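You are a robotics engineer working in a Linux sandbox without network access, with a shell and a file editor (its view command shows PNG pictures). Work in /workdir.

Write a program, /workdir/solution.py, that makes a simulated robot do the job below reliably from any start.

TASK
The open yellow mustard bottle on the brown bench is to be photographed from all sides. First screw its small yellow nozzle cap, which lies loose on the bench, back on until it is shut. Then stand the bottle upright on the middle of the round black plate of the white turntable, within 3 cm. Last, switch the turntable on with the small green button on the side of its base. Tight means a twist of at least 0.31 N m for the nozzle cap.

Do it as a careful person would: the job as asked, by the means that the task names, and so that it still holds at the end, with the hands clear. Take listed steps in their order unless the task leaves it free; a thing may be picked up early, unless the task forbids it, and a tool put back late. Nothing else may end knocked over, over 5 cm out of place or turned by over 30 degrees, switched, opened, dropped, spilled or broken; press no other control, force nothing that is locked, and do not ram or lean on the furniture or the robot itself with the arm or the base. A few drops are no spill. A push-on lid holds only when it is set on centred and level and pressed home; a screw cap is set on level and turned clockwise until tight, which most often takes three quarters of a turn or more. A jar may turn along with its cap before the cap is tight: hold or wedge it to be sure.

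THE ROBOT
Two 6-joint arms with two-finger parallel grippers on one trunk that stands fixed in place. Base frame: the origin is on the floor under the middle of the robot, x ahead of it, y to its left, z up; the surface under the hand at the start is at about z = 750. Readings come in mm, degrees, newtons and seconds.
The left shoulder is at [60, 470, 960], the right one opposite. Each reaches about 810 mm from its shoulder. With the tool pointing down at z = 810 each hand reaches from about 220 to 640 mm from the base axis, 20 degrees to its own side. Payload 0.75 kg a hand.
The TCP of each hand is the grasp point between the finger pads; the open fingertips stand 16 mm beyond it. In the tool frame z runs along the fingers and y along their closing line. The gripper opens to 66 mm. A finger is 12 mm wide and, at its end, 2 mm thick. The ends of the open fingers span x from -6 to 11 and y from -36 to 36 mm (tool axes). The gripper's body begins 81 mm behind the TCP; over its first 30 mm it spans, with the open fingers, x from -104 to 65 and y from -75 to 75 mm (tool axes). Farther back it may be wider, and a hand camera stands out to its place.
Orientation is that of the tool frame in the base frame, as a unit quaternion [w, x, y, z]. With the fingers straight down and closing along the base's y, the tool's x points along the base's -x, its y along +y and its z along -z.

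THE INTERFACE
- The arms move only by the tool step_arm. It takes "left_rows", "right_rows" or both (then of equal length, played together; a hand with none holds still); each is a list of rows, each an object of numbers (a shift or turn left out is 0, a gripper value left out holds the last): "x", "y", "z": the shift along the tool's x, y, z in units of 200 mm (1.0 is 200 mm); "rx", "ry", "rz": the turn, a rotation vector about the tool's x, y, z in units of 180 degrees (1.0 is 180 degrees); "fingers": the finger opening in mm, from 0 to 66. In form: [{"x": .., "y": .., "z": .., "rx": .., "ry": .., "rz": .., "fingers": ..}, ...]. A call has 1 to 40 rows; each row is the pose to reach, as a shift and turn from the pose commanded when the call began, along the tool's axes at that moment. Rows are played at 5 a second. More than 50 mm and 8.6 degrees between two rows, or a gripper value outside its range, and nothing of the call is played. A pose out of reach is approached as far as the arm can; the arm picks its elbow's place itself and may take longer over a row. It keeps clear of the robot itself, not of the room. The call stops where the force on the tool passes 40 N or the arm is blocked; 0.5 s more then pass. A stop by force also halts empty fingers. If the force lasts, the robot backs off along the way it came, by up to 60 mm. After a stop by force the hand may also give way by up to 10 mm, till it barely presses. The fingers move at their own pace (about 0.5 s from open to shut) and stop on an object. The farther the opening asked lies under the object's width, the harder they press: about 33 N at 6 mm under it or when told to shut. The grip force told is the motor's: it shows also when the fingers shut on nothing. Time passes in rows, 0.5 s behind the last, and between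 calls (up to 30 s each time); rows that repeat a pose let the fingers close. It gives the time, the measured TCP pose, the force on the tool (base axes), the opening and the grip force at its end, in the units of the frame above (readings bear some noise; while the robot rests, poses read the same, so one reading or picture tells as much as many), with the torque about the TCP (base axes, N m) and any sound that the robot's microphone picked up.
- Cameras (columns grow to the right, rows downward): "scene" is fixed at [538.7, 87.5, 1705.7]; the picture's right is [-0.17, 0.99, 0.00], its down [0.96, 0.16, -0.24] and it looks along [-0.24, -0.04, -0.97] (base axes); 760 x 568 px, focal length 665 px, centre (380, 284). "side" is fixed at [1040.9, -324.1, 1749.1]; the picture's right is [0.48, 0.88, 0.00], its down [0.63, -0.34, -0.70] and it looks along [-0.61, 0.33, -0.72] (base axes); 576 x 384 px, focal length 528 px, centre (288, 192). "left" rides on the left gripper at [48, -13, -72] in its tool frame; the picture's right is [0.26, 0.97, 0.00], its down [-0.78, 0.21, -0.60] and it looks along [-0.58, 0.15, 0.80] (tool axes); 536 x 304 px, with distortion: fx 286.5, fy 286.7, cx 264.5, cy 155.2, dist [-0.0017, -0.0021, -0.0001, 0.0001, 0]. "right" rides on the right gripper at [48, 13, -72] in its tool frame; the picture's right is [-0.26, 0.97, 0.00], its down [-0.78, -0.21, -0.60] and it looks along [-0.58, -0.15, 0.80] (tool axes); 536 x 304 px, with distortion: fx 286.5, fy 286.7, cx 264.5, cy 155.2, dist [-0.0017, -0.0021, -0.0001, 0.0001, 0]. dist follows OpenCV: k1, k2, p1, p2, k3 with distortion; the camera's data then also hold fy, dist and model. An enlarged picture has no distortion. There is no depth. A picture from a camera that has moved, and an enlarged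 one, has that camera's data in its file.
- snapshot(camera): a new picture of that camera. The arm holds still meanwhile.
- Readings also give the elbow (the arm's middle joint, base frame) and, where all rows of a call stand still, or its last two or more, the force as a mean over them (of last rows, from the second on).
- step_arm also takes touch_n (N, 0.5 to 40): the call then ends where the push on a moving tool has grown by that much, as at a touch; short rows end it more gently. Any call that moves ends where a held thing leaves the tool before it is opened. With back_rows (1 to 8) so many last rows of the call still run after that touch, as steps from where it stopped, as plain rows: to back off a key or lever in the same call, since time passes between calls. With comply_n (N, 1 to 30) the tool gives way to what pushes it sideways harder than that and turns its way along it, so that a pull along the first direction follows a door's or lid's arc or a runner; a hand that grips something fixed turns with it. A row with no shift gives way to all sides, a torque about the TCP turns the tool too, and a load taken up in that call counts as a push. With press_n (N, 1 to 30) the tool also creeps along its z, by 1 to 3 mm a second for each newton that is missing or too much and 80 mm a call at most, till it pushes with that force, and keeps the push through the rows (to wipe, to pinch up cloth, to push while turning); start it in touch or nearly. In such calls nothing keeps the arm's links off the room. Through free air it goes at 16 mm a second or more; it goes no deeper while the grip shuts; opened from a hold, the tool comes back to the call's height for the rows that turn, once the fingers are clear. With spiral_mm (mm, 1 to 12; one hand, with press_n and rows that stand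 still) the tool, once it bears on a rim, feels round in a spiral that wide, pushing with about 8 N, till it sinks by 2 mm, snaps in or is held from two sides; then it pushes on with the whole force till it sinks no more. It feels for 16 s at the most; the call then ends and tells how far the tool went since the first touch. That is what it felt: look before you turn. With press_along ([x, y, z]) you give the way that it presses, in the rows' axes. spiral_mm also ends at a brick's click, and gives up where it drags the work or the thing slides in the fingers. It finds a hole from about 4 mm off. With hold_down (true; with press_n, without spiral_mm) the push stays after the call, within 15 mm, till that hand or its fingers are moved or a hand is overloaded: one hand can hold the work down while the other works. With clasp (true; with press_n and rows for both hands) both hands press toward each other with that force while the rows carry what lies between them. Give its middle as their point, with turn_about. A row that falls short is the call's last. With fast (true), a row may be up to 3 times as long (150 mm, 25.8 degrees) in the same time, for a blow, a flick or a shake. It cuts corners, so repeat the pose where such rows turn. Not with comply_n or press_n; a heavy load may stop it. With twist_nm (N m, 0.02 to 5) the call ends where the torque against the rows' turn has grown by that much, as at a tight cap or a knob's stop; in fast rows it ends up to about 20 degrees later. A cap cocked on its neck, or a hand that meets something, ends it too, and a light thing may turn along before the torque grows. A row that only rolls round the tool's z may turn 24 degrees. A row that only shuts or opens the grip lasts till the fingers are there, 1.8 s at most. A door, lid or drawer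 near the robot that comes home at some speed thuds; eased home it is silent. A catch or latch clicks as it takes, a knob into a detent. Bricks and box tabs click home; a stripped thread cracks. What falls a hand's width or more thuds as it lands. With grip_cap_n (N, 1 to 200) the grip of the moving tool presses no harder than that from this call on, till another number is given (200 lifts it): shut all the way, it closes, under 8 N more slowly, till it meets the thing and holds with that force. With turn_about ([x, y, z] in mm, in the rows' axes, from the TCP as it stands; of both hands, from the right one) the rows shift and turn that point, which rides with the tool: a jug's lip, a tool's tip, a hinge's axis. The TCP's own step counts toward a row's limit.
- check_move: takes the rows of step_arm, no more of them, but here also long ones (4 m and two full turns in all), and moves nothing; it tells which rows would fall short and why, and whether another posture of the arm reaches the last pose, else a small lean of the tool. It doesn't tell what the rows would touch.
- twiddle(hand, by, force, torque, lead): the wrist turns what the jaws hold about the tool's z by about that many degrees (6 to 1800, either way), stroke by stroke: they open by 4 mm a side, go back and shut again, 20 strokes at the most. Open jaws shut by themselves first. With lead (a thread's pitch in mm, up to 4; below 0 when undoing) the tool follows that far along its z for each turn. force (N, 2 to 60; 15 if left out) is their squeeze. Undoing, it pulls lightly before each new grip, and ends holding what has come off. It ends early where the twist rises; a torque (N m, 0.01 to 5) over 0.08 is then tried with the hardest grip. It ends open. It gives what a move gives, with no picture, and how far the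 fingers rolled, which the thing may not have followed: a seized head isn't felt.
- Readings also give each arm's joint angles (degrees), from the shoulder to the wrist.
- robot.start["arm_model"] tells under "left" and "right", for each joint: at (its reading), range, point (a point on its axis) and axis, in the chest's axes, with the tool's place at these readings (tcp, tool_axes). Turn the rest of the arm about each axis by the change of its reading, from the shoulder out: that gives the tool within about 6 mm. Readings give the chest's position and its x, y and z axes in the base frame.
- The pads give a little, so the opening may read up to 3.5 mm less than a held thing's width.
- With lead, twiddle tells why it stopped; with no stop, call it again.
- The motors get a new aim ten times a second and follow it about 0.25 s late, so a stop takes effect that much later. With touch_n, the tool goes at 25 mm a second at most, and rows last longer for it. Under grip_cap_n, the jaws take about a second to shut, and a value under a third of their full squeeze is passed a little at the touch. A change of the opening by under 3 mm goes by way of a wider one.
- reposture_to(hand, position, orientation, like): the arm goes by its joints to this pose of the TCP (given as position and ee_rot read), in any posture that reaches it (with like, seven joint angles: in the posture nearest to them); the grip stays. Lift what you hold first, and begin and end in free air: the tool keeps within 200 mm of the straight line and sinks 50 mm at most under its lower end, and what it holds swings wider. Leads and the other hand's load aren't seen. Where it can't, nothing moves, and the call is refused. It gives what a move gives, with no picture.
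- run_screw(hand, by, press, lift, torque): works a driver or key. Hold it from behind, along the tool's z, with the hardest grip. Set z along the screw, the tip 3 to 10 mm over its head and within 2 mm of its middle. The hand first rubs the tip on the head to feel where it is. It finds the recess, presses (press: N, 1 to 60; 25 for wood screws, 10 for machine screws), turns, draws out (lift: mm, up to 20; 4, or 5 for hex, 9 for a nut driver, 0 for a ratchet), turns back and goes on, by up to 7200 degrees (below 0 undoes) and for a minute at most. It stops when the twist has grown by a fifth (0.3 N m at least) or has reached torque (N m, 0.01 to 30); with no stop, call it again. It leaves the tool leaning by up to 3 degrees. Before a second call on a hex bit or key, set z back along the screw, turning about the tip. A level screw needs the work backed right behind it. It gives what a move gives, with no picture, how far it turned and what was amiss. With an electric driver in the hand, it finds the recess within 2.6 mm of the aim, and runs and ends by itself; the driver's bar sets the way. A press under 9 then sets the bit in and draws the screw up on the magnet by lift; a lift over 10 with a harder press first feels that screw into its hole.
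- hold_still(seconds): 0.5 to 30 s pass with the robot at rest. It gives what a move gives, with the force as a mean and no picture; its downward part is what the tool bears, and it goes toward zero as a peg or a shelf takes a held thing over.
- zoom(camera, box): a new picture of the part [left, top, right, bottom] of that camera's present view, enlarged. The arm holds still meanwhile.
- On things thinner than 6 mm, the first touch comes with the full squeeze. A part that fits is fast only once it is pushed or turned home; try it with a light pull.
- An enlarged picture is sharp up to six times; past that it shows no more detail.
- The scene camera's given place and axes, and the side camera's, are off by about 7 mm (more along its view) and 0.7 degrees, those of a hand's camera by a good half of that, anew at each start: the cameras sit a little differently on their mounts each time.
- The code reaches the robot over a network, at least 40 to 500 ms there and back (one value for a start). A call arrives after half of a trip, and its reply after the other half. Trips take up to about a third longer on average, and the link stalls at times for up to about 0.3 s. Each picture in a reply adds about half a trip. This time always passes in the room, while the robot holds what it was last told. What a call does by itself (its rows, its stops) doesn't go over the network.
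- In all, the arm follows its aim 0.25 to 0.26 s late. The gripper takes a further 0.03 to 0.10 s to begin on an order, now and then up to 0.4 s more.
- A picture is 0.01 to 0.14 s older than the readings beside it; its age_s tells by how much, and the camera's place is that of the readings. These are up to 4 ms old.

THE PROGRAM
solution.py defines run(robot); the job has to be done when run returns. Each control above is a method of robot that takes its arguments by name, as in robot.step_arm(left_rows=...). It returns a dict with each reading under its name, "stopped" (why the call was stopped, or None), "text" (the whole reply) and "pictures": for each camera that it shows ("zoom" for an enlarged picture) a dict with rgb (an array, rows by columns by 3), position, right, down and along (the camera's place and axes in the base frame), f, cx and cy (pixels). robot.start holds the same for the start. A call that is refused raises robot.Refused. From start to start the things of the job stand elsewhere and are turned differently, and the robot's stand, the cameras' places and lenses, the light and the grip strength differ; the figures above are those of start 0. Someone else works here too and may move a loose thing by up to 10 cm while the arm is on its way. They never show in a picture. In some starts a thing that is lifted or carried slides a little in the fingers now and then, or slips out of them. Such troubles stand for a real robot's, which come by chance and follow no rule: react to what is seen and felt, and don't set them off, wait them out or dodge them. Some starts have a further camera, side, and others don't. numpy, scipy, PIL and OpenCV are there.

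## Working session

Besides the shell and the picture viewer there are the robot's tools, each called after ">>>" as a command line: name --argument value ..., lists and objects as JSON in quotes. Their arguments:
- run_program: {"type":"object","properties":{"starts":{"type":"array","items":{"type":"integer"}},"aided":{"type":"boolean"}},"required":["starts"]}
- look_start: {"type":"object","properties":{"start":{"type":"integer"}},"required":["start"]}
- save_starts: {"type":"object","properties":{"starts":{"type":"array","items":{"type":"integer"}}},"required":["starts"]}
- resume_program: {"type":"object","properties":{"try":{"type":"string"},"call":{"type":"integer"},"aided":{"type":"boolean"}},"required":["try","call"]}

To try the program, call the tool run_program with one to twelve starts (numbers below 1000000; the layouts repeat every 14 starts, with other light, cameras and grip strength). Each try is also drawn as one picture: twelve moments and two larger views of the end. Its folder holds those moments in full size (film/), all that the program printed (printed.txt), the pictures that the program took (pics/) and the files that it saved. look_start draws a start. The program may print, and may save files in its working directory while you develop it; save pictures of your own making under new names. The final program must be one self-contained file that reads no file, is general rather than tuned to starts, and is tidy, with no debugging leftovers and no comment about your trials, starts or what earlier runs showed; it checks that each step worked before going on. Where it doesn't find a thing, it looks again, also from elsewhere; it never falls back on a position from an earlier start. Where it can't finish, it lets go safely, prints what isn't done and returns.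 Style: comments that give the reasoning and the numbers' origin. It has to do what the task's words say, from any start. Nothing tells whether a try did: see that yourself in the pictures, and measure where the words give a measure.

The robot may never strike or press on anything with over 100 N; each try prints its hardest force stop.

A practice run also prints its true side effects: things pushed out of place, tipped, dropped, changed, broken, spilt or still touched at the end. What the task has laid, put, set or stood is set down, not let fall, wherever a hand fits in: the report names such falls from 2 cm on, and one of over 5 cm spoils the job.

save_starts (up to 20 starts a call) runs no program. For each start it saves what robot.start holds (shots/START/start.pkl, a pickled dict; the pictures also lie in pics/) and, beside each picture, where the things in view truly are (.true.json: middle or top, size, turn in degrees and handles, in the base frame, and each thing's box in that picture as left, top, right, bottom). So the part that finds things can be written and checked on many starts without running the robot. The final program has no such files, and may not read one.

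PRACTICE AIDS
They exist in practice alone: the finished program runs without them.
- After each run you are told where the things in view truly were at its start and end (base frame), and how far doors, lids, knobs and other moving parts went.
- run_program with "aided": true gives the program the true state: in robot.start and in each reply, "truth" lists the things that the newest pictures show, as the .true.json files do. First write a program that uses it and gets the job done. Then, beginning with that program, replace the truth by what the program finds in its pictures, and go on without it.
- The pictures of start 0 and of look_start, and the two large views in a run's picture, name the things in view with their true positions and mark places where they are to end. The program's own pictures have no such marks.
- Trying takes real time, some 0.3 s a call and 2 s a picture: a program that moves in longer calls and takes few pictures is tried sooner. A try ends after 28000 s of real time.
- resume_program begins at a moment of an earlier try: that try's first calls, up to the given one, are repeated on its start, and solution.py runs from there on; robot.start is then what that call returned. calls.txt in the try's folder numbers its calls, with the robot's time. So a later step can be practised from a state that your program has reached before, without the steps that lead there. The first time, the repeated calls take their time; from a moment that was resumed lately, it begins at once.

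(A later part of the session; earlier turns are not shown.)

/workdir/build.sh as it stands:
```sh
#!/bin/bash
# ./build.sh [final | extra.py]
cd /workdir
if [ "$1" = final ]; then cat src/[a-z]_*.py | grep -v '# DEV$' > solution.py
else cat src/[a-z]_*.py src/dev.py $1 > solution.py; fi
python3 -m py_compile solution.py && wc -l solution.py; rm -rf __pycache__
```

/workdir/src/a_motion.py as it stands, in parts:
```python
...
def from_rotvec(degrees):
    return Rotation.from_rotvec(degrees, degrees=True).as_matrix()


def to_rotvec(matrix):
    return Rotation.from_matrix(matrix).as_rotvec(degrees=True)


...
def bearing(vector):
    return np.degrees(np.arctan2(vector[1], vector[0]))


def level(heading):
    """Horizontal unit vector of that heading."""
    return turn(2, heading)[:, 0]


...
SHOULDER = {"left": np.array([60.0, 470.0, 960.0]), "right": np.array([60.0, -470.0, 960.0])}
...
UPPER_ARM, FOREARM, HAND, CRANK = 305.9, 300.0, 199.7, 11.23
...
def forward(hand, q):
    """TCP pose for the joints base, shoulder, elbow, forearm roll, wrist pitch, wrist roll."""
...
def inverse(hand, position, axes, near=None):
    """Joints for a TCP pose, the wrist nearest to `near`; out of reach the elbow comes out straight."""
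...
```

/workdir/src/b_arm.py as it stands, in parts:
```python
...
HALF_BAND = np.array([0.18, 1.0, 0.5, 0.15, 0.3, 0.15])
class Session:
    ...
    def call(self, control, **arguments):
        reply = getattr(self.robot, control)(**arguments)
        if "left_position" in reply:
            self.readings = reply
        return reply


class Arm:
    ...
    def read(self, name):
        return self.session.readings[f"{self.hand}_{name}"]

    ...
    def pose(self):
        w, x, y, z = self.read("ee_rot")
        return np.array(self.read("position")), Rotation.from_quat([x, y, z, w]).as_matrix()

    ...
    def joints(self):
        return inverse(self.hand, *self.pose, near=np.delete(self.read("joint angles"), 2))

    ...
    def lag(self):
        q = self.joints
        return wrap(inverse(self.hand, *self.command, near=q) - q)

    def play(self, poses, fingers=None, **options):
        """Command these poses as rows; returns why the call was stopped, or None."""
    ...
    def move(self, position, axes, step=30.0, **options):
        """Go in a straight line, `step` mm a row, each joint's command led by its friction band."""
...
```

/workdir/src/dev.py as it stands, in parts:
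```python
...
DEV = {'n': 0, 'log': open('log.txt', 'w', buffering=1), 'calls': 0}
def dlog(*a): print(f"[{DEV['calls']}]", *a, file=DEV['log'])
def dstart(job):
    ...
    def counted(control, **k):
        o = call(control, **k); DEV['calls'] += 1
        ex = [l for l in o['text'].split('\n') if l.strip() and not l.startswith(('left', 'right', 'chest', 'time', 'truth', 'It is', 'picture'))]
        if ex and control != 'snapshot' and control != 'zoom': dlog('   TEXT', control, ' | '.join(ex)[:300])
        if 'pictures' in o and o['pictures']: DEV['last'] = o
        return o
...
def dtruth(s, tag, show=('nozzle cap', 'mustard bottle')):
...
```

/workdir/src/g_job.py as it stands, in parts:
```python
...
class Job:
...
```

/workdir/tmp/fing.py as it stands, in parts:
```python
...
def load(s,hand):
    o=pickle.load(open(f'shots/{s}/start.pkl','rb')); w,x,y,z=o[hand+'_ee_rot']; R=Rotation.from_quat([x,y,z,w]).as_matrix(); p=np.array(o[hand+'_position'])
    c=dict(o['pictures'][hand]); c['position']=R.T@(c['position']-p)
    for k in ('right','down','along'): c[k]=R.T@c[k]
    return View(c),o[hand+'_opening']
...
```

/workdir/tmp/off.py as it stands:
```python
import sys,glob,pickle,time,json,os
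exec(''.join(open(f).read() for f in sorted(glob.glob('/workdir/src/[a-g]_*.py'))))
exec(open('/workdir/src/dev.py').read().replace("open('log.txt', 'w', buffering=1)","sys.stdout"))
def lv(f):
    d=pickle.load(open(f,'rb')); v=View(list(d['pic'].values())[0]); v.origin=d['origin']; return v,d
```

View /workdir/tmp/m0.png

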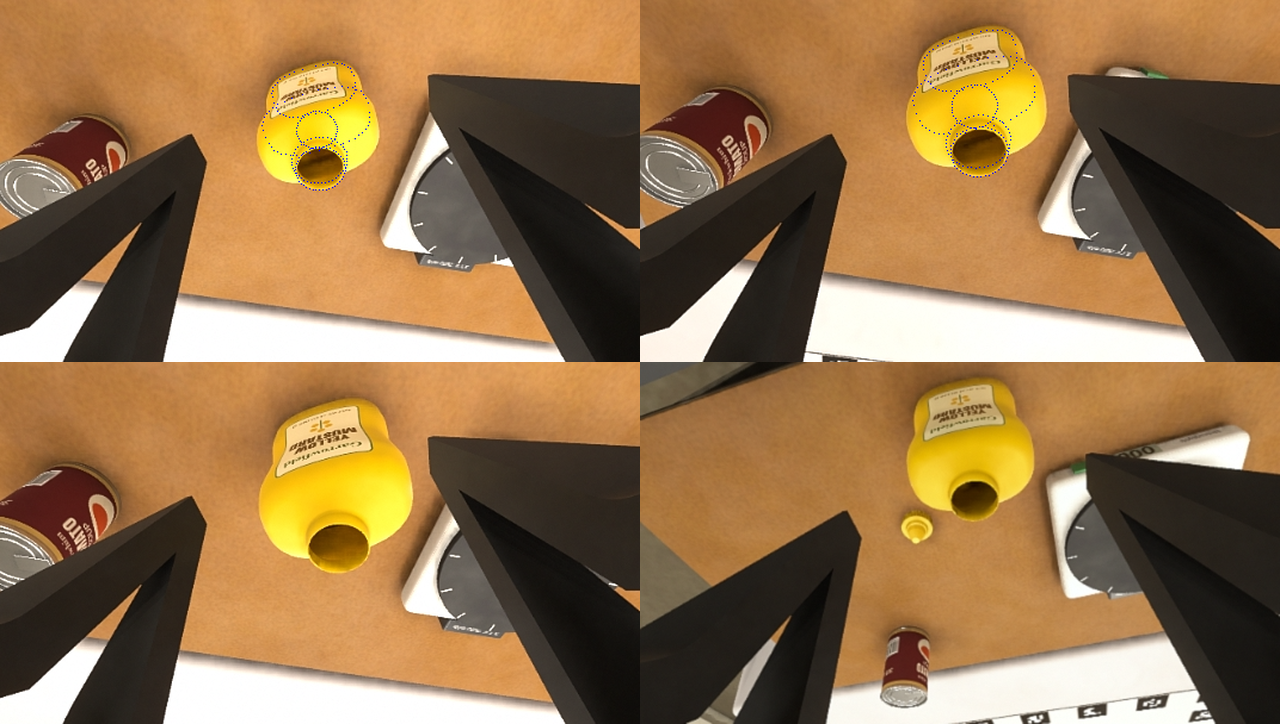

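```bash
cd /workdir && cat > tmp/e10.py <<'E'
def st(H, tag, s=None):
    o = H.session.call('hold_still', seconds=1.0)
    F = np.array(H.read('contact_force')); p, a = H.pose
    w = p - HAND * a[:, 2] - SHOULDER[H.hand]; r = w / np.linalg.norm(w)
    dlog(tag, p, 'q', H.joints.round(1), 'lag', np.round(H.lag, 2).tolist(), 'F', F, 'Fr', round(F @ r, 1), '|F|', round(np.linalg.norm(F)), H.read('wrist_torque'), H.read('opening'), (s or '')[:30])
def jstep(H, dq1, dq2, n=4):
    # change the commanded shoulder and elbow, keep the tool's orientation
    o, a = H.command; q = inverse(H.hand, o, a, H.joints)
    poses = []
    for i in range(1, n + 1):
        qq = q + np.array([0, dq1, dq2, 0, 0, 0]) * i / n
        p2, a2 = forward(H.hand, qq)
        poses.append((p2 - HAND * a2[:, 2] + HAND * a[:, 2], a))
    return H.play(poses + poses[-1:])
def run(robot):
    job = Job(robot); dstart(job); DEV['aided'] = True
    H = job.left
    H.command = forward('left', H.joints + H.sag + np.array([-1, 1, -1, 1, -1, -1]) * HALF_BAND)
    st(H, 'start')
    for k in range(6):
        s = jstep(H, -1.5, 0); st(H, 'shoulder up', s)
    dtruth(job.session, '')
    for k in range(3):
        s = jstep(H, -1.5, -0.3); st(H, 'shoulder up, elbow open', s)
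    s = jstep(H, 1.5, 0); st(H, 'shoulder relax', s)
    for k in range(4):
        s = jstep(H, 0, 1.0); st(H, 'elbow bend', s)
    for k in range(8):
        s = jstep(H, -1.5, 2.5); st(H, 'retract', s)
    for k in range(4):
        s = jstep(H, -3, 6); st(H, 'retract', s)
    dtruth(job.session, '')
E
./build.sh tmp/e10.py; tail -4 runs/022_start0/calls.txt
```

```text
1152 solution.py
17 22.1 s snapshot
18 23.9 s step_arm
19 24.2 s snapshot
20 26.0 s step_arm
```

>>> resume_program --try "022_start0" --call 18 --aided true

```text
start 0: the program ran to its end; ended at 118 s after 55 calls; force stops 2, the hardest at 40 N; side effects: turntable was pushed out of place; mustard bottle is still touched; picture: runs/023_start0/film.png
truly, at the start (base frame, mm): mustard bottle middle [573.0, 27.0, 830.0], turned 180.0 degrees; photo turntable top [470.0, 200.0, 797.0], turned 0.0 degrees; turntable button middle [373.0, 142.0, 769.0], slid to -0.0 (shut 0.0, open 2.0); nozzle cap middle [400.0, -98.0, 767.0], turned 180.0 degrees; turntable plate middle [470.0, 200.0, 793.0], turned to -0.0 degrees (shut 0.0, open 90.0); photo turntable middle [470.0, 200.0, 768.0], turned -90.0 degrees; battery pack middle [576.0, 200.0, 769.0], turned -90.0 degrees; soup can middle [620.0, -198.0, 801.0], turned 180.0 degrees
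truly, at the end (base frame, mm): mustard bottle middle [470.0, 144.0, 831.0], turned 177.0 degrees; photo turntable top [457.0, 272.0, 797.0], turned 0.0 degrees; turntable button middle [360.0, 215.0, 769.0], slid to -0.0 (shut 0.0, open 2.0); turntable plate middle [457.0, 272.0, 793.0], turned to 0.1 degrees (shut 0.0, open 90.0); photo turntable middle [457.0, 272.0, 768.0], turned -91.0 degrees; battery pack middle [563.0, 271.0, 769.0], turned -91.0 degrees; nozzle cap middle [400.0, -98.0, 767.0], turned 180.0 degrees; soup can middle [620.0, -198.0, 801.0], turned 180.0 degrees
truly, parts that move: turntable button slides from 0 (shut) to 2 (open) mm: -0 at the start, -0 to -0 on the way, -0 at the end; turntable plate turns from 0 (shut) to 90 (open) degrees: -0 at the start, -0 to 0.3 on the way, 0.1 at the end
```

```bash
cd /workdir && cat runs/023*/log.txt | sed 's/  */ /g; s/\[ /[/g' | cut -c1-230
```

```text
[1] start [571.5 20.8 828.7] q [53. 59.4 60.5 -84.7 44.1 108.9] lag [-0.18, -0.05, -0.79, 0.32, -0.33, -0.3] F [-9.7 12.7 6. ] Fr -16.4 |F| 17 [-0.21, 0.21, -0.32] 50.0 
[3] shoulder up [571.3 20.5 829.1] q [53. 59.4 59.9 -83.1 44.2 106.9] lag [-0.2, -1.54, -0.24, 0.25, -0.27, -0.48] F [-0.7 2. -2.5] Fr -1.8 |F| 3 [-0.19, -0.13, -0.21] 50.0 
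[5] shoulder up [570.2 21.6 829.4] q [53. 59.1 59.9 -81.2 44.3 104.3] lag [-0.2, -2.74, -0.15, -0.08, -0.24, 0.03] F [5.2 -5.9 -9.6] Fr 8.6 |F| 12 [-0.14, -0.06, -0.39] 50.0 
[7] shoulder up [569.4 23.3 831. ] q [53. 58.7 59.8 -79.4 44.7 102. ] lag [-0.17, -3.81, -0.13, -0.34, -0.32, 0.2] F [11.6 -13.1 -14.6] Fr 18.4 |F| 23 [-0.09, -0.03, -0.35] 50.0 
[9] TEXT hold_still stops so far: 1, the hardest at 40 N | stopped (left hand): the force on the tool passed its limit at 40 N (the readings are from after the stop); the commanded pose is now the measured one
[9] shoulder up [567.7 24.6 830.6] q [53. 58.5 59.9 -77.7 45. 99.8] lag [-0.22, -5.05, -0.15, -0.53, -0.35, 0.24] F [1.4 -1.2 -2.3] Fr 1.9 |F| 3 [0.08, -0.13, -0.15] 50.0 
[10] TEXT step_arm stops so far: 1, the hardest at 40 N
[11] TEXT hold_still stops so far: 1, the hardest at 40 N
[11] shoulder up [566.4 24.8 830.3] q [53.1 58.3 59.9 -76.6 45. 98.4] lag [-0.26, -6.37, -0.14, -0.21, -0.08, -0.45] F [5.8 -7.7 -8. ] Fr 10.1 |F| 13 [-0.2, -0.15, -0.3] 50.0 
[12] TEXT step_arm stops so far: 1, the hardest at 40 N
[13] TEXT hold_still stops so far: 1, the hardest at 40 N
[13] shoulder up [565.1 26.6 831.4] q [53. 57.8 60. -74.9 45.3 96.1] lag [-0.22, -7.4, -0.28, -0.47, -0.01, -0.16] F [12.9 -14.5 -13.9] Fr 20.1 |F| 24 [-0.12, -0.06, -0.38] 50.0 
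[14] T noz [400.0, -98.0, 767.0] y180.0 t0 | mus [566.0, 31.0, 832.0] y179.0 t5 [-166. -129. -65.]
[15] TEXT step_arm stops so far: 1, the hardest at 40 N
[16] TEXT hold_still stops so far: 1, the hardest at 40 N
[16] shoulder up, elbow open [563.8 28.2 833. ] q [53.1 57.4 59.9 -73.1 45.8 93.6] lag [-0.23, -8.49, -0.52, -0.51, -0.04, -0.1] F [8.4 -9.9 -18.3] Fr 13.8 |F| 22 [-0.1, -0.09, -0.32] 50.0 
[17] TEXT step_arm stops so far: 1, the hardest at 40 N
[18] TEXT hold_still stops so far: 1, the hardest at 40 N
[18] shoulder up, elbow open [562.7 30.1 833.4] q [53.1 57.2 59.7 -71.4 46.6 91.2] lag [-0.24, -9.82, -0.55, -0.54, -0.22, -0.11] F [13.7 -19.1 -23.8] Fr 24.5 |F| 33 [-0.11, -0.12, -0.28] 50.0 
[19] TEXT step_arm stops so far: 2, the hardest at 40 N | stopped in row 4 (left hand): the force on the tool passed its limit at 40 N (the readings are from after the stop); the commanded pose is now the measured one
[20] TEXT hold_still stops so far: 2, the hardest at 40 N
[20] shoulder up, elbow open [561.7 31.1 832.4] q [53.1 57.1 59.7 -70.7 46.8 90.2] lag [0.0, -0.01, 0.0, 0.01, 0.0, -0.01] F [0.6 -2. -0.2] Fr 2.0 |F| 2 [-0.08, 0.05, 0.06] 50.0 stopped in row 4 (left hand): 
[21] TEXT step_arm stops so far: 2, the hardest at 40 N
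[22] TEXT hold_still stops so far: 2, the hardest at 40 N
[22] shoulder relax [563.1 29.9 831.8] q [53.1 57.6 59.6 -72.1 46.6 92. ] lag [-0.04, 1.08, 0.17, 0.07, -0.33, 0.16] F [-4.8 4.4 6.9] Fr -6.7 |F| 9 [0.03, 0.06, 0.25] 50.0 
[23] TEXT step_arm stops so far: 2, the hardest at 40 N
[24] TEXT hold_still stops so far: 2, the hardest at 40 N
[24] elbow bend [563.1 29.6 831.3] q [53.1 57.5 60.1 -73.6 46.3 93.6] lag [-0.08, 1.11, 0.58, 0.61, -0.28, -0.1] F [2.2 -5.3 5.9] Fr 5.2 |F| 8 [0.07, -0.1, 0.29] 50.0 
[25] TEXT step_arm stops so far: 2, the hardest at 40 N
[26] TEXT hold_still stops so far: 2, the hardest at 40 N
[26] elbow bend [562.7 29.6 831. ] q [53.2 57.5 60.7 -75. 46.2 95. ] lag [-0.17, 1.13, 1.04, 1.07, -0.5, -0.19] F [6.4 -10.7 7.1] Fr 12.0 |F| 14 [0.1, -0.09, 0.32] 50.0 
[27] TEXT step_arm stops so far: 2, the hardest at 40 N
[28] TEXT hold_still stops so far: 2, the hardest at 40 N
[28] elbow bend [562.5 30.2 830.8] q [53.2 57.3 61.4 -76. 45.9 96.6] lag [-0.15, 1.34, 1.35, 1.13, -0.46, -0.4] F [8.1 -14.3 8.6] Fr 15.8 |F| 19 [-0.1, -0.14, 0.31] 50.0 
[29] TEXT step_arm stops so far: 2, the hardest at 40 N
[30] TEXT hold_still stops so far: 2, the hardest at 40 N
[30] elbow bend [561.5 31.6 830.1] q [53.2 56.9 62.4 -76.9 45.6 98. ] lag [-0.12, 1.71, 1.32, 1.06, -0.39, -0.47] F [7.2 -11.4 9.9] Fr 12.8 |F| 17 [-0.19, -0.09, 0.29] 50.0 
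[31] TEXT step_arm stops so far: 2, the hardest at 40 N
[32] TEXT hold_still stops so far: 2, the hardest at 40 N
[32] retract [557.5 36.1 829.6] q [53.2 55.6 65. -77.9 45.1 100.6] lag [-0.12, 1.49, 1.19, 1.16, -0.14, -1.67] F [13.8 -18.6 6.7] Fr 22.7 |F| 24 [-0.39, -0.08, 0.39] 49.7 
[33] TEXT step_arm stops so far: 2, the hardest at 40 N
[34] TEXT hold_still stops so far: 2, the hardest at 40 N
[34] retract [553.7 40.9 829.4] q [53.2 54.5 67.4 -78.8 44.8 101.9] lag [-0.12, 1.16, 1.32, 1.06, -0.11, -1.58] F [12.9 -17.1 5.6] Fr 21.0 |F| 22 [-0.39, -0.04, 0.37] 49.7 
[35] TEXT step_arm stops so far: 2, the hardest at 40 N
[36] TEXT hold_still stops so far: 2, the hardest at 40 N
[36] retract [549.5 46.5 829.4] q [53.2 53.2 69.9 -79.6 44.7 103.1] lag [-0.12, 0.94, 1.31, 0.88, -0.15, -1.4] F [12.7 -16.8 3.9] Fr 20.8 |F| 21 [-0.38, -0.1, 0.38] 49.7 
[37] TEXT step_arm stops so far: 2, the hardest at 40 N
[38] TEXT hold_still stops so far: 2, the hardest at 40 N
[38] retract [544.6 53.1 829.1] q [53.2 51.8 72.8 -80.7 44.4 104.5] lag [-0.1, 0.87, 0.91, 0.98, -0.08, -1.47] F [13.8 -16.8 3.4] Fr 21.5 |F| 22 [-0.37, -0.11, 0.41] 49.8 
[39] TEXT step_arm stops so far: 2, the hardest at 40 N
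[40] TEXT hold_still stops so far: 2, the hardest at 40 N
[40] retract [540.4 58.4 829.1] q [53.2 50.6 75.2 -81.7 44.2 105.9] lag [-0.1, 0.54, 1.05, 0.93, -0.07, -1.41] F [11.5 -16.4 1.2] Fr 19.9 |F| 20 [-0.31, -0.14, 0.34] 49.8 
[41] TEXT step_arm stops so far: 2, the hardest at 40 N
[42] TEXT hold_still stops so far: 2, the hardest at 40 N
[42] retract [535.6 64.8 829.1] q [53.2 49.3 77.8 -82.6 44. 107.1] lag [-0.09, 0.37, 0.92, 0.85, -0.02, -1.25] F [12.3 -16.6 -0.4] Fr 20.6 |F| 21 [-0.3, -0.17, 0.34] 49.8 
[43] TEXT step_arm stops so far: 2, the hardest at 40 N
[44] TEXT hold_still stops so far: 2, the hardest at 40 N
[44] retract [529.8 68.6 829.1] q [53.4 48.1 80. -83.3 43.9 108.6] lag [-0.31, -0.02, 1.27, 0.47, -0.07, -1.27] F [14.4 -19. -3.1] Fr 24.0 |F| 24 [-0.44, -0.21, 0.26] 49.8 
[45] TEXT step_arm stops so far: 2, the hardest at 40 N
[46] TEXT hold_still stops so far: 2, the hardest at 40 N
[46] retract [522.8 73.4 828.9] q [53.6 46.7 82.8 -84.5 43.5 110.7] lag [-0.5, -0.09, 0.9, 0.68, 0.25, -1.9] F [13.6 -19.8 -4.7] Fr 24.2 |F| 24 [-0.53, -0.19, 0.33] 49.8 
[47] TEXT step_arm stops so far: 2, the hardest at 40 N
[48] TEXT hold_still stops so far: 2, the hardest at 40 N
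[48] retract [509.8 87.9 828.7] q [53.7 43.8 88.8 -87.4 43.2 114.9] lag [-0.67, -0.2, 0.9, 0.43, 0.26, -1.79] F [11. -19.8 -5.2] Fr 22.7 |F| 23 [-0.54, -0.16, 0.36] 49.8 
[49] TEXT step_arm stops so far: 2, the hardest at 40 N
[50] TEXT hold_still stops so far: 2, the hardest at 40 N
[50] retract [496.8 104.3 828.8] q [53.8 40.9 94.9 -90.5 43.1 119.1] lag [-0.74, -0.31, 0.83, 0.41, 0.28, -1.67] F [9.8 -18.8 -6.6] Fr 21.3 |F| 22 [-0.5, -0.12, 0.32] 49.8 
[51] TEXT step_arm stops so far: 2, the hardest at 40 N
[52] TEXT hold_still stops so far: 2, the hardest at 40 N
[52] retract [483.3 121.8 828.3] q [53.8 38.1 101. -94. 43.1 123.8] lag [-0.77, -0.51, 0.71, 0.74, 0.37, -1.94] F [10.6 -17.7 -8. ] Fr 21.0 |F| 22 [-0.59, -0.02, 0.1] 49.8 
[53] TEXT step_arm stops so far: 2, the hardest at 40 N
[54] TEXT hold_still stops so far: 2, the hardest at 40 N
[54] retract [468.9 140.1 828.3] q [53.9 35.3 107. -97.1 43.3 127.7] lag [-0.83, -0.66, 0.7, 0.64, 0.47, -1.51] F [8.4 -18.8 -9.3] Fr 20.7 |F| 23 [-0.59, 0.04, -0.06] 49.8 
[55] T noz [400.0, -98.0, 767.0] y180.0 t0 | mus [470.0, 144.0, 831.0] y177.0 t4 [-70. -242. -64.]
```

```bash
cd /workdir && sed -i "s/if ex and control/ex = [l for l in ex if not l.startswith('stops so far')]\n        if ex and control/" src/dev.py && cat > tmp/e11.py <<'E'
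def torques(H):
    F, T = np.array(H.read('contact_force')), np.array(H.read('wrist_torque')); q = H.joints; p, a = forward(H.hand, q); out = []
    for i in range(6):
        d = np.zeros(6); d[i] = 0.01; p2, a2 = forward(H.hand, q + d)
        out.append((F @ (p2 - p) / 1000 + T @ np.radians(to_rotvec(a2 @ a.T))) / np.radians(0.01))
    return np.array(out)
def st(H, tag, s=None):
    F = np.array(H.read('contact_force')); p, a = H.pose
    dlog(tag, p, 'q', H.joints[1:3].round(1), 'lag', np.round(H.lag[1:3], 2).tolist(), 'tau', torques(H).round(1), 'F', F, '|F|', round(np.linalg.norm(F)), H.read('opening'), (s or '')[:30])
def lagstep(H, l1, l2, axes, n=3):
    q = H.joints; p, a = H.pose
    qq = inverse(H.hand, p - HAND * a[:, 2] + HAND * axes[:, 2], axes, q) + np.array([0, l1, l2, 0, 0, 0])
    o, oa = H.command; g, ga = forward(H.hand, qq); tw = to_rotvec(ga @ oa.T)
    poses = [(o + (g - o) * i / n, from_rotvec(tw * i / n) @ oa) for i in range(1, n + 1)]
    return H.play(poses + poses[-1:] * 3)
def run(robot):
    job = Job(robot); dstart(job); DEV['aided'] = True
    H = job.left; axes = H.pose[1]
    H.command = forward('left', H.joints + H.sag + np.array([-1, 1, -1, 1, -1, -1]) * HALF_BAND)
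    for l1, l2 in [(-1, -.5), (-2, -1), (-3, -1.3), (-3.5, -1.5), (-4, -1.7), (-4.5, -1.8), (-5, -1.9), (-5.5, -2), (-6, -2), (-6, -2), (-6, -2), (-6, -2)]:
        s = lagstep(H, l1, l2, axes); st(H, 'up', s)
        if H.pose[0][2] > 900: break
    dtruth(job.session, '')
    for l1, l2 in [(-3, -1), (-2, -.5), (-1.5, 0), (-1, 0), (-.5, 0), (0, 0), (-1.5, .5), (-1.5, 1), (-1.5, 1.5), (-1.5, 1.5)]:
        s = lagstep(H, l1, l2, axes); st(H, 'down', s)
        if H.pose[0][2] < 850: break
    dtruth(job.session, '')
    for l1, l2 in [(-2, -1), (-3, -1.3), (-3.5, -1.5), (-4, -1.5), (-4.5, -1.5), (-5, -1.5), (-5.5, -1.5), (-6, -1.5)]:
        s = lagstep(H, l1, l2, axes); st(H, 'up', s)
        if H.pose[0][2] > 930: break
    dtruth(job.session, '')
E
./build.sh tmp/e11.py
```

```text
1152 solution.py
```

>>> resume_program --try "022_start0" --call 18 --aided true

```text
start 0: the program ran to its end; ended at 83 s after 33 calls; force stops 4, the hardest at 40 N; side effects: mustard bottle is still touched; mustard bottle does not stay where it was left; picture: runs/024_start0/film.png
truly, at the start (base frame, mm): mustard bottle middle [573.0, 27.0, 830.0], turned 180.0 degrees; photo turntable top [470.0, 200.0, 797.0], turned 0.0 degrees; turntable button middle [373.0, 142.0, 769.0], slid to -0.0 (shut 0.0, open 2.0); nozzle cap middle [400.0, -98.0, 767.0], turned 180.0 degrees; turntable plate middle [470.0, 200.0, 793.0], turned to -0.0 degrees (shut 0.0, open 90.0); photo turntable middle [470.0, 200.0, 768.0], turned -90.0 degrees; battery pack middle [576.0, 200.0, 769.0], turned -90.0 degrees; soup can middle [620.0, -198.0, 801.0], turned 180.0 degrees
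truly, at the end (base frame, mm): mustard bottle middle [585.0, -2.0, 916.0], turned 179.0 degrees; photo turntable top [470.0, 200.0, 797.0], turned 0.0 degrees; turntable button middle [373.0, 142.0, 769.0], slid to -0.0 (shut 0.0, open 2.0); soup can middle [620.0, -198.0, 801.0], turned 180.0 degrees; battery pack middle [576.0, 200.0, 769.0], turned -90.0 degrees; nozzle cap middle [400.0, -98.0, 767.0], turned 180.0 degrees; turntable plate middle [470.0, 200.0, 793.0], turned to -0.0 degrees (shut 0.0, open 90.0); photo turntable middle [470.0, 200.0, 768.0], turned -90.0 degrees
truly, parts that move: turntable button slides from 0 (shut) to 2 (open) mm: -0 at the start, -0 to -0 on the way, -0 at the end; turntable plate turns from 0 (shut) to 90 (open) degrees: -0 at the start, -0 to -0 on the way, -0 at the end
```

```bash
cd /workdir && cat runs/024*/log.txt | sed 's/  */ /g; s/\[ /[/g' | cut -c1-200
```

```text
[1] up [571.4 20.9 828.9] q [59.4 60.3] lag [-1.03, -0.3] tau [-2.2 1.4 2.5 0.7 1.3 0.1] F [-5.8 10. -0.2] |F| 12 50.0 
[2] up [571. 20.4 829.3] q [59.3 60.3] lag [-1.92, -0.97] tau [-0.9 4.9 3.5 0.9 0.2 -0.1] F [-2. 3.9 -6.5] |F| 8 50.0 
[3] up [572.5 19.3 832.9] q [59.4 59.7] lag [-3.04, -0.71] tau [1.3 6.3 2.4 1. -1.5 0.1] F [4.1 -6.7 -10.9] |F| 13 50.0 
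[4] up [573.3 17.1 837.2] q [59.3 59.1] lag [-3.37, -0.95] tau [1.5 7.3 2.3 0.9 -2. 0.1] F [7.3 -10. -13.1] |F| 18 50.0 
[5] up [574.6 14.8 842.6] q [59.3 58.2] lag [-3.99, -0.72] tau [1.2 8.9 4. 1.2 -1.9 -0.1] F [4.5 -5.8 -14.5] |F| 16 50.0 
[6] up [575.8 12.5 848.5] q [59.2 56.9] lag [-4.42, -0.54] tau [-0.3 10.3 5.5 1.6 -1.1 -0.1] F [2.6 -1. -15.7] |F| 16 50.0 
[7] up [577.5 9.2 856.9] q [59.1 55.5] lag [-4.91, -0.52] tau [0.7 11.9 6. 1.8 -1.7 -0.1] F [3.8 -4.1 -18.5] |F| 19 50.0 
[8] up [579.2 5.9 866.7] q [58.9 53.8] lag [-5.34, -0.28] tau [1.8 12. 4.8 1.6 -2.9 -0. ] F [9.3 -11.2 -19.7] |F| 24 50.0 
[9] up [580.4 3.7 874.8] q [58.7 52.7] lag [-5.82, -0.86] tau [1.9 13.9 5.9 2. -2.9 -0. ] F [9.4 -11.4 -22.4] |F| 27 50.0 
[10] TEXT step_arm stopped in row 6 (left hand): the force on the tool passed its limit at 40 N (the readings are from after the stop); the commanded pose is now the measured one
[10] up [580.7 0.4 881.7] q [58.7 51.2] lag [0.0, 0.0] tau [-1.8 1.3 2.5 0.5 1.7 -0.1] F [-7.5 10.8 -0.6] |F| 13 50.0 stopped in row 6 (left hand): 
[11] up [582. -2.3 889.1] q [58.6 49.9] lag [-5.92, -0.67] tau [3.5 16.8 6.1 2.4 -4.5 0. ] F [17.1 -21.8 -27.3] |F| 39 50.0 
[12] TEXT step_arm stopped in row 1 (left hand): the force on the tool passed its limit at 40 N (the readings are from after the stop); the commanded pose is now the measured one
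[12] up [582.1 -2.1 888.4] q [58.6 49.9] lag [0.0, 0.0] tau [1.3 0.9 -0.8 -0.3 -1.5 -0.2] F [5.8 -7.6 -2.3] |F| 10 50.0 stopped in row 1 (left hand): 
[13] T noz [400.0, -98.0, 767.0] y180.0 t0 | mus [583.0, 2.0, 888.0] y179.0 t1 [-183. -100. -121.]
[14] down [583. -2.2 894.4] q [58.5 48.8] lag [-2.83, 0.04] tau [-1.6 8.7 5.6 1.6 0.6 -0.1] F [-1.4 4.9 -12.3] |F| 13 50.0 
[15] down [582.8 -2.4 895.2] q [58.5 48.7] lag [-2.02, -0.36] tau [4.5 4.9 -1.3 0.2 -4.6 0.1] F [18.2 -25.6 -9.8] |F| 33 50.0 
[16] down [582.2 -1.6 894. ] q [58.4 48.8] lag [-1.43, -0.1] tau [0.8 4.4 1.1 0.4 -1.5 -0.1] F [7.2 -8. -7.3] |F| 13 50.0 
[17] down [581.6 -1.3 891.5] q [58.5 49. ] lag [-1.13, -0.15] tau [0.7 3.9 1.7 0.7 -0.6 0. ] F [2.2 -3.7 -6.1] |F| 7 50.0 
[18] down [581.4 -0.8 891.2] q [58.4 49.1] lag [-0.4, -0.2] tau [-0.7 2.6 2.2 0.5 0.9 -0.1] F [-3. 3.8 -3.2] |F| 6 50.0 
[19] down [581.3 -1. 889.7] q [58.5 49.4] lag [-0.08, -0.21] tau [0.1 1.1 0.8 0.1 0.2 -0.1] F [-1.3 0.8 -1.5] |F| 2 50.0 
[20] down [580.9 -0.4 888.4] q [58.5 49.5] lag [-1.5, 0.4] tau [3.1 3.4 -1.2 0.2 -3.7 0.1] F [13.8 -18.3 -7.4] |F| 24 50.0 
[21] down [579.8 1.4 884.1] q [58.5 50.3] lag [-1.48, 0.16] tau [3.3 4. -0.7 0.2 -3.2 0.1] F [12.7 -18.3 -8.2] |F| 24 50.0 
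[22] down [578. 3.9 876.2] q [58.4 51.8] lag [-1.44, -0.01] tau [3. 4.5 -0.4 0.1 -3.2 -0. ] F [12.7 -17.6 -9.2] |F| 24 50.0 
[23] down [576.1 5.7 869.1] q [58.5 53. ] lag [-1.54, 0.3] tau [2.9 3.5 -1.3 0.1 -3.3 0.1] F [13.6 -18.6 -8.2] |F| 24 50.0 
[24] T noz [400.0, -98.0, 767.0] y180.0 t0 | mus [577.0, 10.0, 870.0] y179.0 t2 [-177. -108. -103.]
[25] up [578.2 3.6 875.5] q [58.4 52.5] lag [-1.94, -0.54] tau [-0.7 7.1 5.3 1.8 1.1 0.1] F [-5.8 6.2 -9.3] |F| 13 50.0 
[26] up [579.3 1.6 880.9] q [58.3 51.9] lag [-2.88, -0.65] tau [1. 9.5 5.4 1.7 -0.2 -0. ] F [-1. -1.6 -13.9] |F| 14 50.0 
[27] up [580.9 -0.6 889.3] q [58.2 50.7] lag [-3.36, -0.32] tau [0. 9.8 5.3 2. -0.8 0.1] F [2.6 -2. -14.7] |F| 15 50.0 
[28] TEXT step_arm stopped in row 6 (left hand): the force on the tool passed its limit at 40 N (the readings are from after the stop); the commanded pose is now the measured one
[28] up [582.1 -2.7 896.2] q [58.1 49.5] lag [0.0, 0.0] tau [1.4 0.1 -1.1 -0.4 -1.4 -0.1] F [4.7 -6.5 -0.9] |F| 8 50.0 stopped in row 6 (left hand): 
[29] up [582.6 -3.4 899.8] q [58. 48.7] lag [-4.43, -0.75] tau [1.5 13.4 5.8 1.9 -2.5 -0.1] F [10.4 -11.7 -21. ] |F| 26 50.0 
[30] up [583.1 -4.5 904.9] q [57.8 48.2] lag [-4.81, -0.98] tau [3. 14.3 5.9 2.1 -3.1 -0.1] F [10.9 -15. -22.3] |F| 29 50.0 
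[31] up [584. -5.5 910.8] q [57.9 46.9] lag [-5.54, -0.25] tau [3. 15.2 6. 2.2 -3.6 -0.1] F [13.9 -17.8 -23.7] |F| 33 50.0 
[32] TEXT step_arm stopped in row 6 (left hand): the force on the tool passed its limit at 40 N (the readings are from after the stop); the commanded pose is now the measured one
[32] up [584.6 -6.7 916.2] q [57.7 46. ] lag [0.0, 0.0] tau [-1.2 1.7 1.9 0.3 1. -0.1] F [-4. 6.4 -2.1] |F| 8 50.0 stopped in row 6 (left hand): 
[33] T noz [400.0, -98.0, 767.0] y180.0 t0 | mus [585.0, -2.0, 916.0] y179.0 t1 [-185. -96. -149.]
```

```bash
cd /workdir && python3 - <<'E'
s=open('tmp/e11.py').read()
s=s[:s.index('def run(')]+'''
def moment(H):
    q = H.joints; p, a = H.pose; S = SHOULDER[H.hand]; u = level(bearing(p - HAND * a[:, 2] - S))
    e = UPPER_ARM * np.sin(np.radians(q[1] + CRANK)); w = (p - HAND * a[:, 2] - S) @ u; t = (p - S) @ u
    return round(9.81e-3 * (0.79 * 0.66 * e + 0.74 * (0.38 * e + 0.62 * w) + 0.96 * (0.47 * w + 0.53 * t) + 0.6 * t), 2), round(t)
def run(robot):
    job = Job(robot); dstart(job); DEV['aided'] = True
    H = job.left; p0, axes = H.pose
    H.command = forward('left', H.joints + H.sag + np.array([-1, 1, -1, 1, -1, -1]) * HALF_BAND)
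    for k in range(1, 7):
        sag = H.sag.copy()
        s = H.move(p0 + np.array([-40.0 * k, -3 * k, 0]), axes, step=8); H.sag = sag; st(H, 'dragged', s); dlog('moment', moment(H))
        dtruth(job.session, '')
        q1 = H.joints[1]
        for l1 in (-2.5, -3.2, -3.9, -4.6, -5.3):
            s = lagstep(H, l1, -0.45, axes); st(H, '  up', s)
            if H.joints[1] < q1 - 1.5 or s: break
        s = H.move(p0 + np.array([-40.0 * k, -3 * k, 0]), axes, step=8); H.sag = sag; st(H, 'down', s)
'''
open('tmp/e12.py','w').write(s)
E
./build.sh tmp/e12.py; python3 - <<'E'
exec(open('/workdir/tmp/off.py').read())
import glob
for i in range(14):
    t=json.load(open(glob.glob(f'/workdir/shots/{i}/pics/*scene*true.json')[0]))
    t=t if isinstance(t,list) else t.get('things',t)
    d={x['name']:x for x in t}
    b=np.array(d['mustard bottle']['centre']); p=np.array(d['turntable plate']['centre'])
    print(i,b[:2],p[:2],'bottle L/R',[round(np.linalg.norm((b-SHOULDER[h])[:2])) for h in ('left','right')],'plate L/R',[round(np.linalg.norm((p-SHOULDER[h])[:2])) for h in ('left','right')], d.get('nozzle cap',{}).get('centre'))
E
```

```text
1154 solution.py
0 [573.  27.] [470. 200.] bottle L/R [678, 714] plate L/R [491, 785] [400.0, -98.0, 767.0]
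1 [ 444. -171.] [470. 100.] bottle L/R [747, 487] plate L/R [552, 702] [299.0, -230.0, 767.0]
2 [ 510. -114.] [470. 150.] bottle L/R [737, 574] plate L/R [520, 743] [400.0, -100.0, 767.0]
3 [420.  56.] [420. 200.] bottle L/R [549, 637] plate L/R [450, 761] [350.0, -188.0, 767.0]
4 [563. -51.] [470. 200.] bottle L/R [724, 655] plate L/R [491, 785] [400.0, -99.0, 767.0]
5 [370.  26.] [520. 200.] bottle L/R [542, 585] plate L/R [533, 813] [308.0, -130.0, 767.0]
6 [ 389. -147.] [470. 150.] bottle L/R [699, 461] plate L/R [520, 743] [400.0, -245.0, 767.0]
7 [391. -55.] [470. 150.] bottle L/R [621, 531] plate L/R [520, 743] [287.0, -180.0, 767.0]
8 [ 453. -168.] [470. 100.] bottle L/R [749, 496] plate L/R [552, 702] [353.0, -230.0, 767.0]
9 [ 327. -112.] [470. 200.] bottle L/R [640, 447] plate L/R [491, 785] [400.0, -235.0, 767.0]
10 [316. -46.] [520. 200.] bottle L/R [576, 495] plate L/R [533, 813] [319.0, -130.0, 767.0]
11 [ 484. -122.] [470. 100.] bottle L/R [728, 549] plate L/R [552, 702] [341.0, -230.0, 767.0]
12 [ 378. -150.] [420. 100.] bottle L/R [697, 451] plate L/R [516, 674] [417.0, -230.0, 767.0]
13 [377.  12.] [570. 150.] bottle L/R [557, 577] plate L/R [602, 803] [351.0, -180.0, 767.0]
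```

>>> resume_program --try "022_start0" --call 18 --aided true

```text
start 0: the program ran to its end; ended at 97 s after 42 calls; force stops 0; side effects: mustard bottle is still touched; picture: runs/025_start0/film.png
truly, at the start (base frame, mm): mustard bottle middle [573.0, 27.0, 830.0], turned 180.0 degrees; photo turntable top [470.0, 200.0, 797.0], turned 0.0 degrees; turntable button middle [373.0, 142.0, 769.0], slid to -0.0 (shut 0.0, open 2.0); nozzle cap middle [400.0, -98.0, 767.0], turned 180.0 degrees; turntable plate middle [470.0, 200.0, 793.0], turned to -0.0 degrees (shut 0.0, open 90.0); photo turntable middle [470.0, 200.0, 768.0], turned -90.0 degrees; battery pack middle [576.0, 200.0, 769.0], turned -90.0 degrees; soup can middle [620.0, -198.0, 801.0], turned 180.0 degrees
truly, at the end (base frame, mm): mustard bottle middle [334.0, 4.0, 830.0], turned 178.0 degrees; photo turntable top [470.0, 200.0, 797.0], turned 0.0 degrees; turntable button middle [373.0, 142.0, 769.0], slid to -0.0 (shut 0.0, open 2.0); nozzle cap middle [400.0, -98.0, 767.0], turned 180.0 degrees; turntable plate middle [470.0, 200.0, 793.0], turned to -0.0 degrees (shut 0.0, open 90.0); photo turntable middle [470.0, 200.0, 768.0], turned -90.0 degrees; battery pack middle [576.0, 200.0, 769.0], turned -90.0 degrees; soup can middle [620.0, -198.0, 801.0], turned 180.0 degrees
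truly, parts that move: turntable button slides from 0 (shut) to 2 (open) mm: -0 at the start, -0 to -0 on the way, -0 at the end; turntable plate turns from 0 (shut) to 90 (open) degrees: -0 at the start, -0 to -0 on the way, -0 at the end
```

```bash
cd /workdir && cat runs/025*/log.txt | sed 's/  */ /g; s/\[ /[/g; s/T noz.*| //' | cut -c1-160
```

```text
[1] dragged [532.7 19.7 828.3] q [55.6 69. ] lag [-2.26, 0.35] tau [2.2 2.1 -3. -0.8 -3.6 0.2] F [14.6 -18.2 -8.2] |F| 25 50.0 
[1] moment (np.float64(13.85), 636)
[2] mus [534.0, 24.0, 830.0] y180.0 t1 [-134. -122. -63.]
[3] up [532.3 19.2 828.3] q [55.5 69. ] lag [-2.42, -0.51] tau [-0. 5.1 2.6 0.7 -0.5 -0.1] F [1. -1.3 -8.4] |F| 9 50.0 
[4] up [532.1 18.8 828.7] q [55.4 68.9] lag [-3.11, -0.36] tau [2.2 6. 0.9 0.5 -2.4 0.1] F [6.9 -12. -12.3] |F| 19 50.0 
[5] up [531.3 18.5 829.5] q [55.3 68.9] lag [-3.76, -0.44] tau [-0.4 8.4 4.7 1.4 -1.2 -0.1] F [1.1 0.7 -13.2] |F| 13 50.0 
[6] up [532. 16.4 839.9] q [54.3 69. ] lag [-3.56, -0.47] tau [2.9 7.2 0.9 0.5 -3.1 0.1] F [8.9 -15.5 -14.5] |F| 23 50.0 
[7] up [532.5 15. 854.9] q [52.8 69. ] lag [-3.85, -0.51] tau [-0.3 9.1 4.8 1.5 -1.4 -0.1] F [2.4 -0.8 -14.6] |F| 15 50.0 
[8] down [530.1 17.7 828. ] q [55.3 69.1] lag [-0.01, -0.33] tau [-2.2 -2. 2.1 0.8 2.7 0.1] F [-10.3 14.5 6.7] |F| 19 50.0 
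[9] dragged [492.5 17.3 827.9] q [52.3 75.9] lag [-2.12, 0.17] tau [2. 2.4 -3.3 -1. -3.6 0.2] F [13.7 -18.6 -9.2] |F| 25 50.0 
[9] moment (np.float64(13.31), 607)
[10] mus [494.0, 21.0, 830.0] y180.0 t0 [-94. -119. -63.]
[11] up [492. 16.5 828.1] q [52.3 75.8] lag [-2.47, -0.39] tau [0.8 5.1 1.6 0.5 -1.3 -0.1] F [3. -5.5 -9.7] |F| 12 50.0 
[12] up [491.8 16.3 828.5] q [52.2 76. ] lag [-3.1, -0.56] tau [2.4 6.3 0.6 0.4 -2.8 0.1] F [6.6 -13.2 -13.5] |F| 20 50.0 
[13] up [493.3 14.2 841.4] q [51. 75.9] lag [-2.67, -0.44] tau [-0. 1.6 0.8 0.2 -0.6 0. ] F [0.9 -0.1 -2.9] |F| 3 51.3 
[14] up [492.7 12.6 849.5] q [50. 76.] lag [-3.62, -0.47] tau [1.3 7.5 2.4 0.7 -2.2 -0.1] F [4.8 -8. -14. ] |F| 17 51.3 
[15] down [493.6 12.6 840.3] q [51.5 75.5] lag [0.68, -0.23] tau [-2.3 -6. 0.4 0.2 3.2 0.1] F [-10.2 16.6 13.7] |F| 24 51.1 
[16] dragged [456.6 12.1 839.5] q [49.2 80.7] lag [-1.27, 0.72] tau [1.4 -0.7 -4.4 -1.8 -2.6 0. ] F [11.3 -15.7 -3.1] |F| 20 50.9 
[16] moment (np.float64(12.88), 584)
[17] mus [458.0, 16.0, 830.0] y179.0 t0 [-58. -114. -63.]
[18] up [456. 11.4 840. ] q [48.9 80.6] lag [-2.19, -0.33] tau [0.5 3.4 0.8 0.2 -0.9 -0. ] F [2.3 -4.6 -6.9] |F| 9 50.9 
[19] up [455.5 10.9 840.1] q [48.7 80.6] lag [-2.99, -0.48] tau [2.5 5.3 -0.6 -0. -3.1 0.1] F [7.1 -15.5 -12.5] |F| 21 50.9 
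[20] up [455.3 11.1 841.9] q [48.5 80.6] lag [-3.71, -0.49] tau [0.2 8. 3.5 1.2 -2.1 -0.1] F [3. -3. -14.6] |F| 15 50.9 
[21] up [455.8 9.2 853.9] q [47.3 80.7] lag [-3.38, -0.5] tau [2.7 6.9 -0. 0.3 -3.5 0.1] F [7.7 -16.9 -15.1] |F| 24 50.9 
[22] down [453.2 9.2 839.4] q [49. 80.9] lag [0.74, 0.36] tau [0.4 -6.1 -3.7 -1.3 0.7 0. ] F [0.6 -1.7 10.2] |F| 10 50.9 
[23] dragged [418.1 9.2 839.2] q [47.5 84.8] lag [-0.81, 0.71] tau [0.9 -2.4 -5.3 -2.2 -2.1 0.1] F [10.7 -15.4 0. ] |F| 19 50.9 
[23] moment (np.float64(12.45), 559)
[24] mus [419.0, 13.0, 830.0] y179.0 t0 [-19. -111. -63.]
[25] up [417.2 8.8 839.4] q [47.1 84.8] lag [-2.06, -0.45] tau [0.8 3.6 0.9 0.3 -1. -0. ] F [1.2 -4.5 -7.6] |F| 9 50.9 
[26] up [416.7 8.1 839.8] q [46.9 84.8] lag [-2.97, -0.42] tau [2.3 5.8 -0.2 0. -3. -0. ] F [5.3 -14.2 -13.5] |F| 20 50.9 
[27] up [416.9 8.2 842.8] q [46.5 84.7] lag [-3.56, -0.36] tau [0.8 6.9 2.4 0.9 -2.4 -0. ] F [3. -5. -13.7] |F| 15 50.9 
[28] up [417.4 6.2 854.9] q [45.2 84.9] lag [-3.25, -0.63] tau [0.2 7.2 3.6 1.3 -1.8 -0.1] F [1.2 -1. -13.1] |F| 13 50.9 
[29] down [413.1 5.2 839.2] q [47.2 85. ] lag [0.67, 0.14] tau [-0.6 -5.1 -2.4 -1. 1. -0. ] F [0.4 1.7 9.6] |F| 10 50.9 
[30] dragged [379.2 5.4 839. ] q [46.2 87.9] lag [-0.38, 0.61] tau [0.8 -4. -6. -2.8 -1.7 -0. ] F [9.6 -15.3 3.4] |F| 18 50.9 
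[30] moment (np.float64(12.09), 536)
[31] mus [380.0, 10.0, 830.0] y179.0 t0 [20. -108. -63.]
[32] up [377.7 5.9 839.1] q [45.7 88. ] lag [-2.04, -0.59] tau [0.6 3.1 1. 0.3 -0.7 -0.1] F [0.2 -3. -6.4] |F| 7 50.9 
[33] up [377.3 5.6 839.3] q [45.6 87.8] lag [-3.1, -0.25] tau [1.5 5.6 0.7 0.2 -2.4 0. ] F [2.9 -9.5 -12.9] |F| 16 50.9 
[34] up [376.6 4.8 841.7] q [45.1 87.9] lag [-3.34, -0.49] tau [-0. 6.9 2.9 1.1 -2.1 -0.1] F [2.5 -2.3 -13.6] |F| 14 50.9 
[35] up [376.9 3.2 852.9] q [43.8 87.8] lag [-3.33, -0.42] tau [0.1 7.4 3. 1.2 -2.2 -0.1] F [2.9 -3.5 -14.6] |F| 15 50.9 
[36] down [372. 3.8 838.8] q [45.8 88.3] lag [0.73, 0.06] tau [-0.6 -5.8 -1.6 -0.6 1.9 0.1] F [-2.4 5.8 12.3] |F| 14 50.9 
[37] dragged [340.2 2.4 838.6] q [45.6 89.6] lag [-0.1, 0.87] tau [0.3 -5.3 -6.3 -3. -1. -0. ] F [8.5 -14.5 6.4] |F| 18 50.9 
[37] moment (np.float64(11.79), 515)
[38] mus [341.0, 7.0, 830.0] y179.0 t0 [59. -105. -63.]
[39] up [338.9 2.2 839.1] q [45. 89.7] lag [-1.9, -0.61] tau [0.6 2.4 0.5 0.1 -0.5 -0.1] F [0.1 -3. -5.2] |F| 6 50.9 
[40] up [338.1 2.2 839.1] q [44.7 89.8] lag [-2.96, -0.49] tau [1. 5.6 1.2 0.6 -2.1 0. ] F [1.7 -7.1 -12.6] |F| 15 50.9 
[41] up [338.2 0.6 844.5] q [44. 89.7] lag [-3.17, -0.39] tau [2.9 6.1 -0.4 -0.1 -3.5 -0. ] F [2.5 -15.1 -15.2] |F| 22 50.9 
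[42] down [332.7 0.3 839. ] q [44.8 90.2] lag [0.48, 0.15] tau [0.4 -4.8 -3.6 -1.6 0. -0.1] F [2.4 -5.1 8.2] |F| 10 50.9 
```

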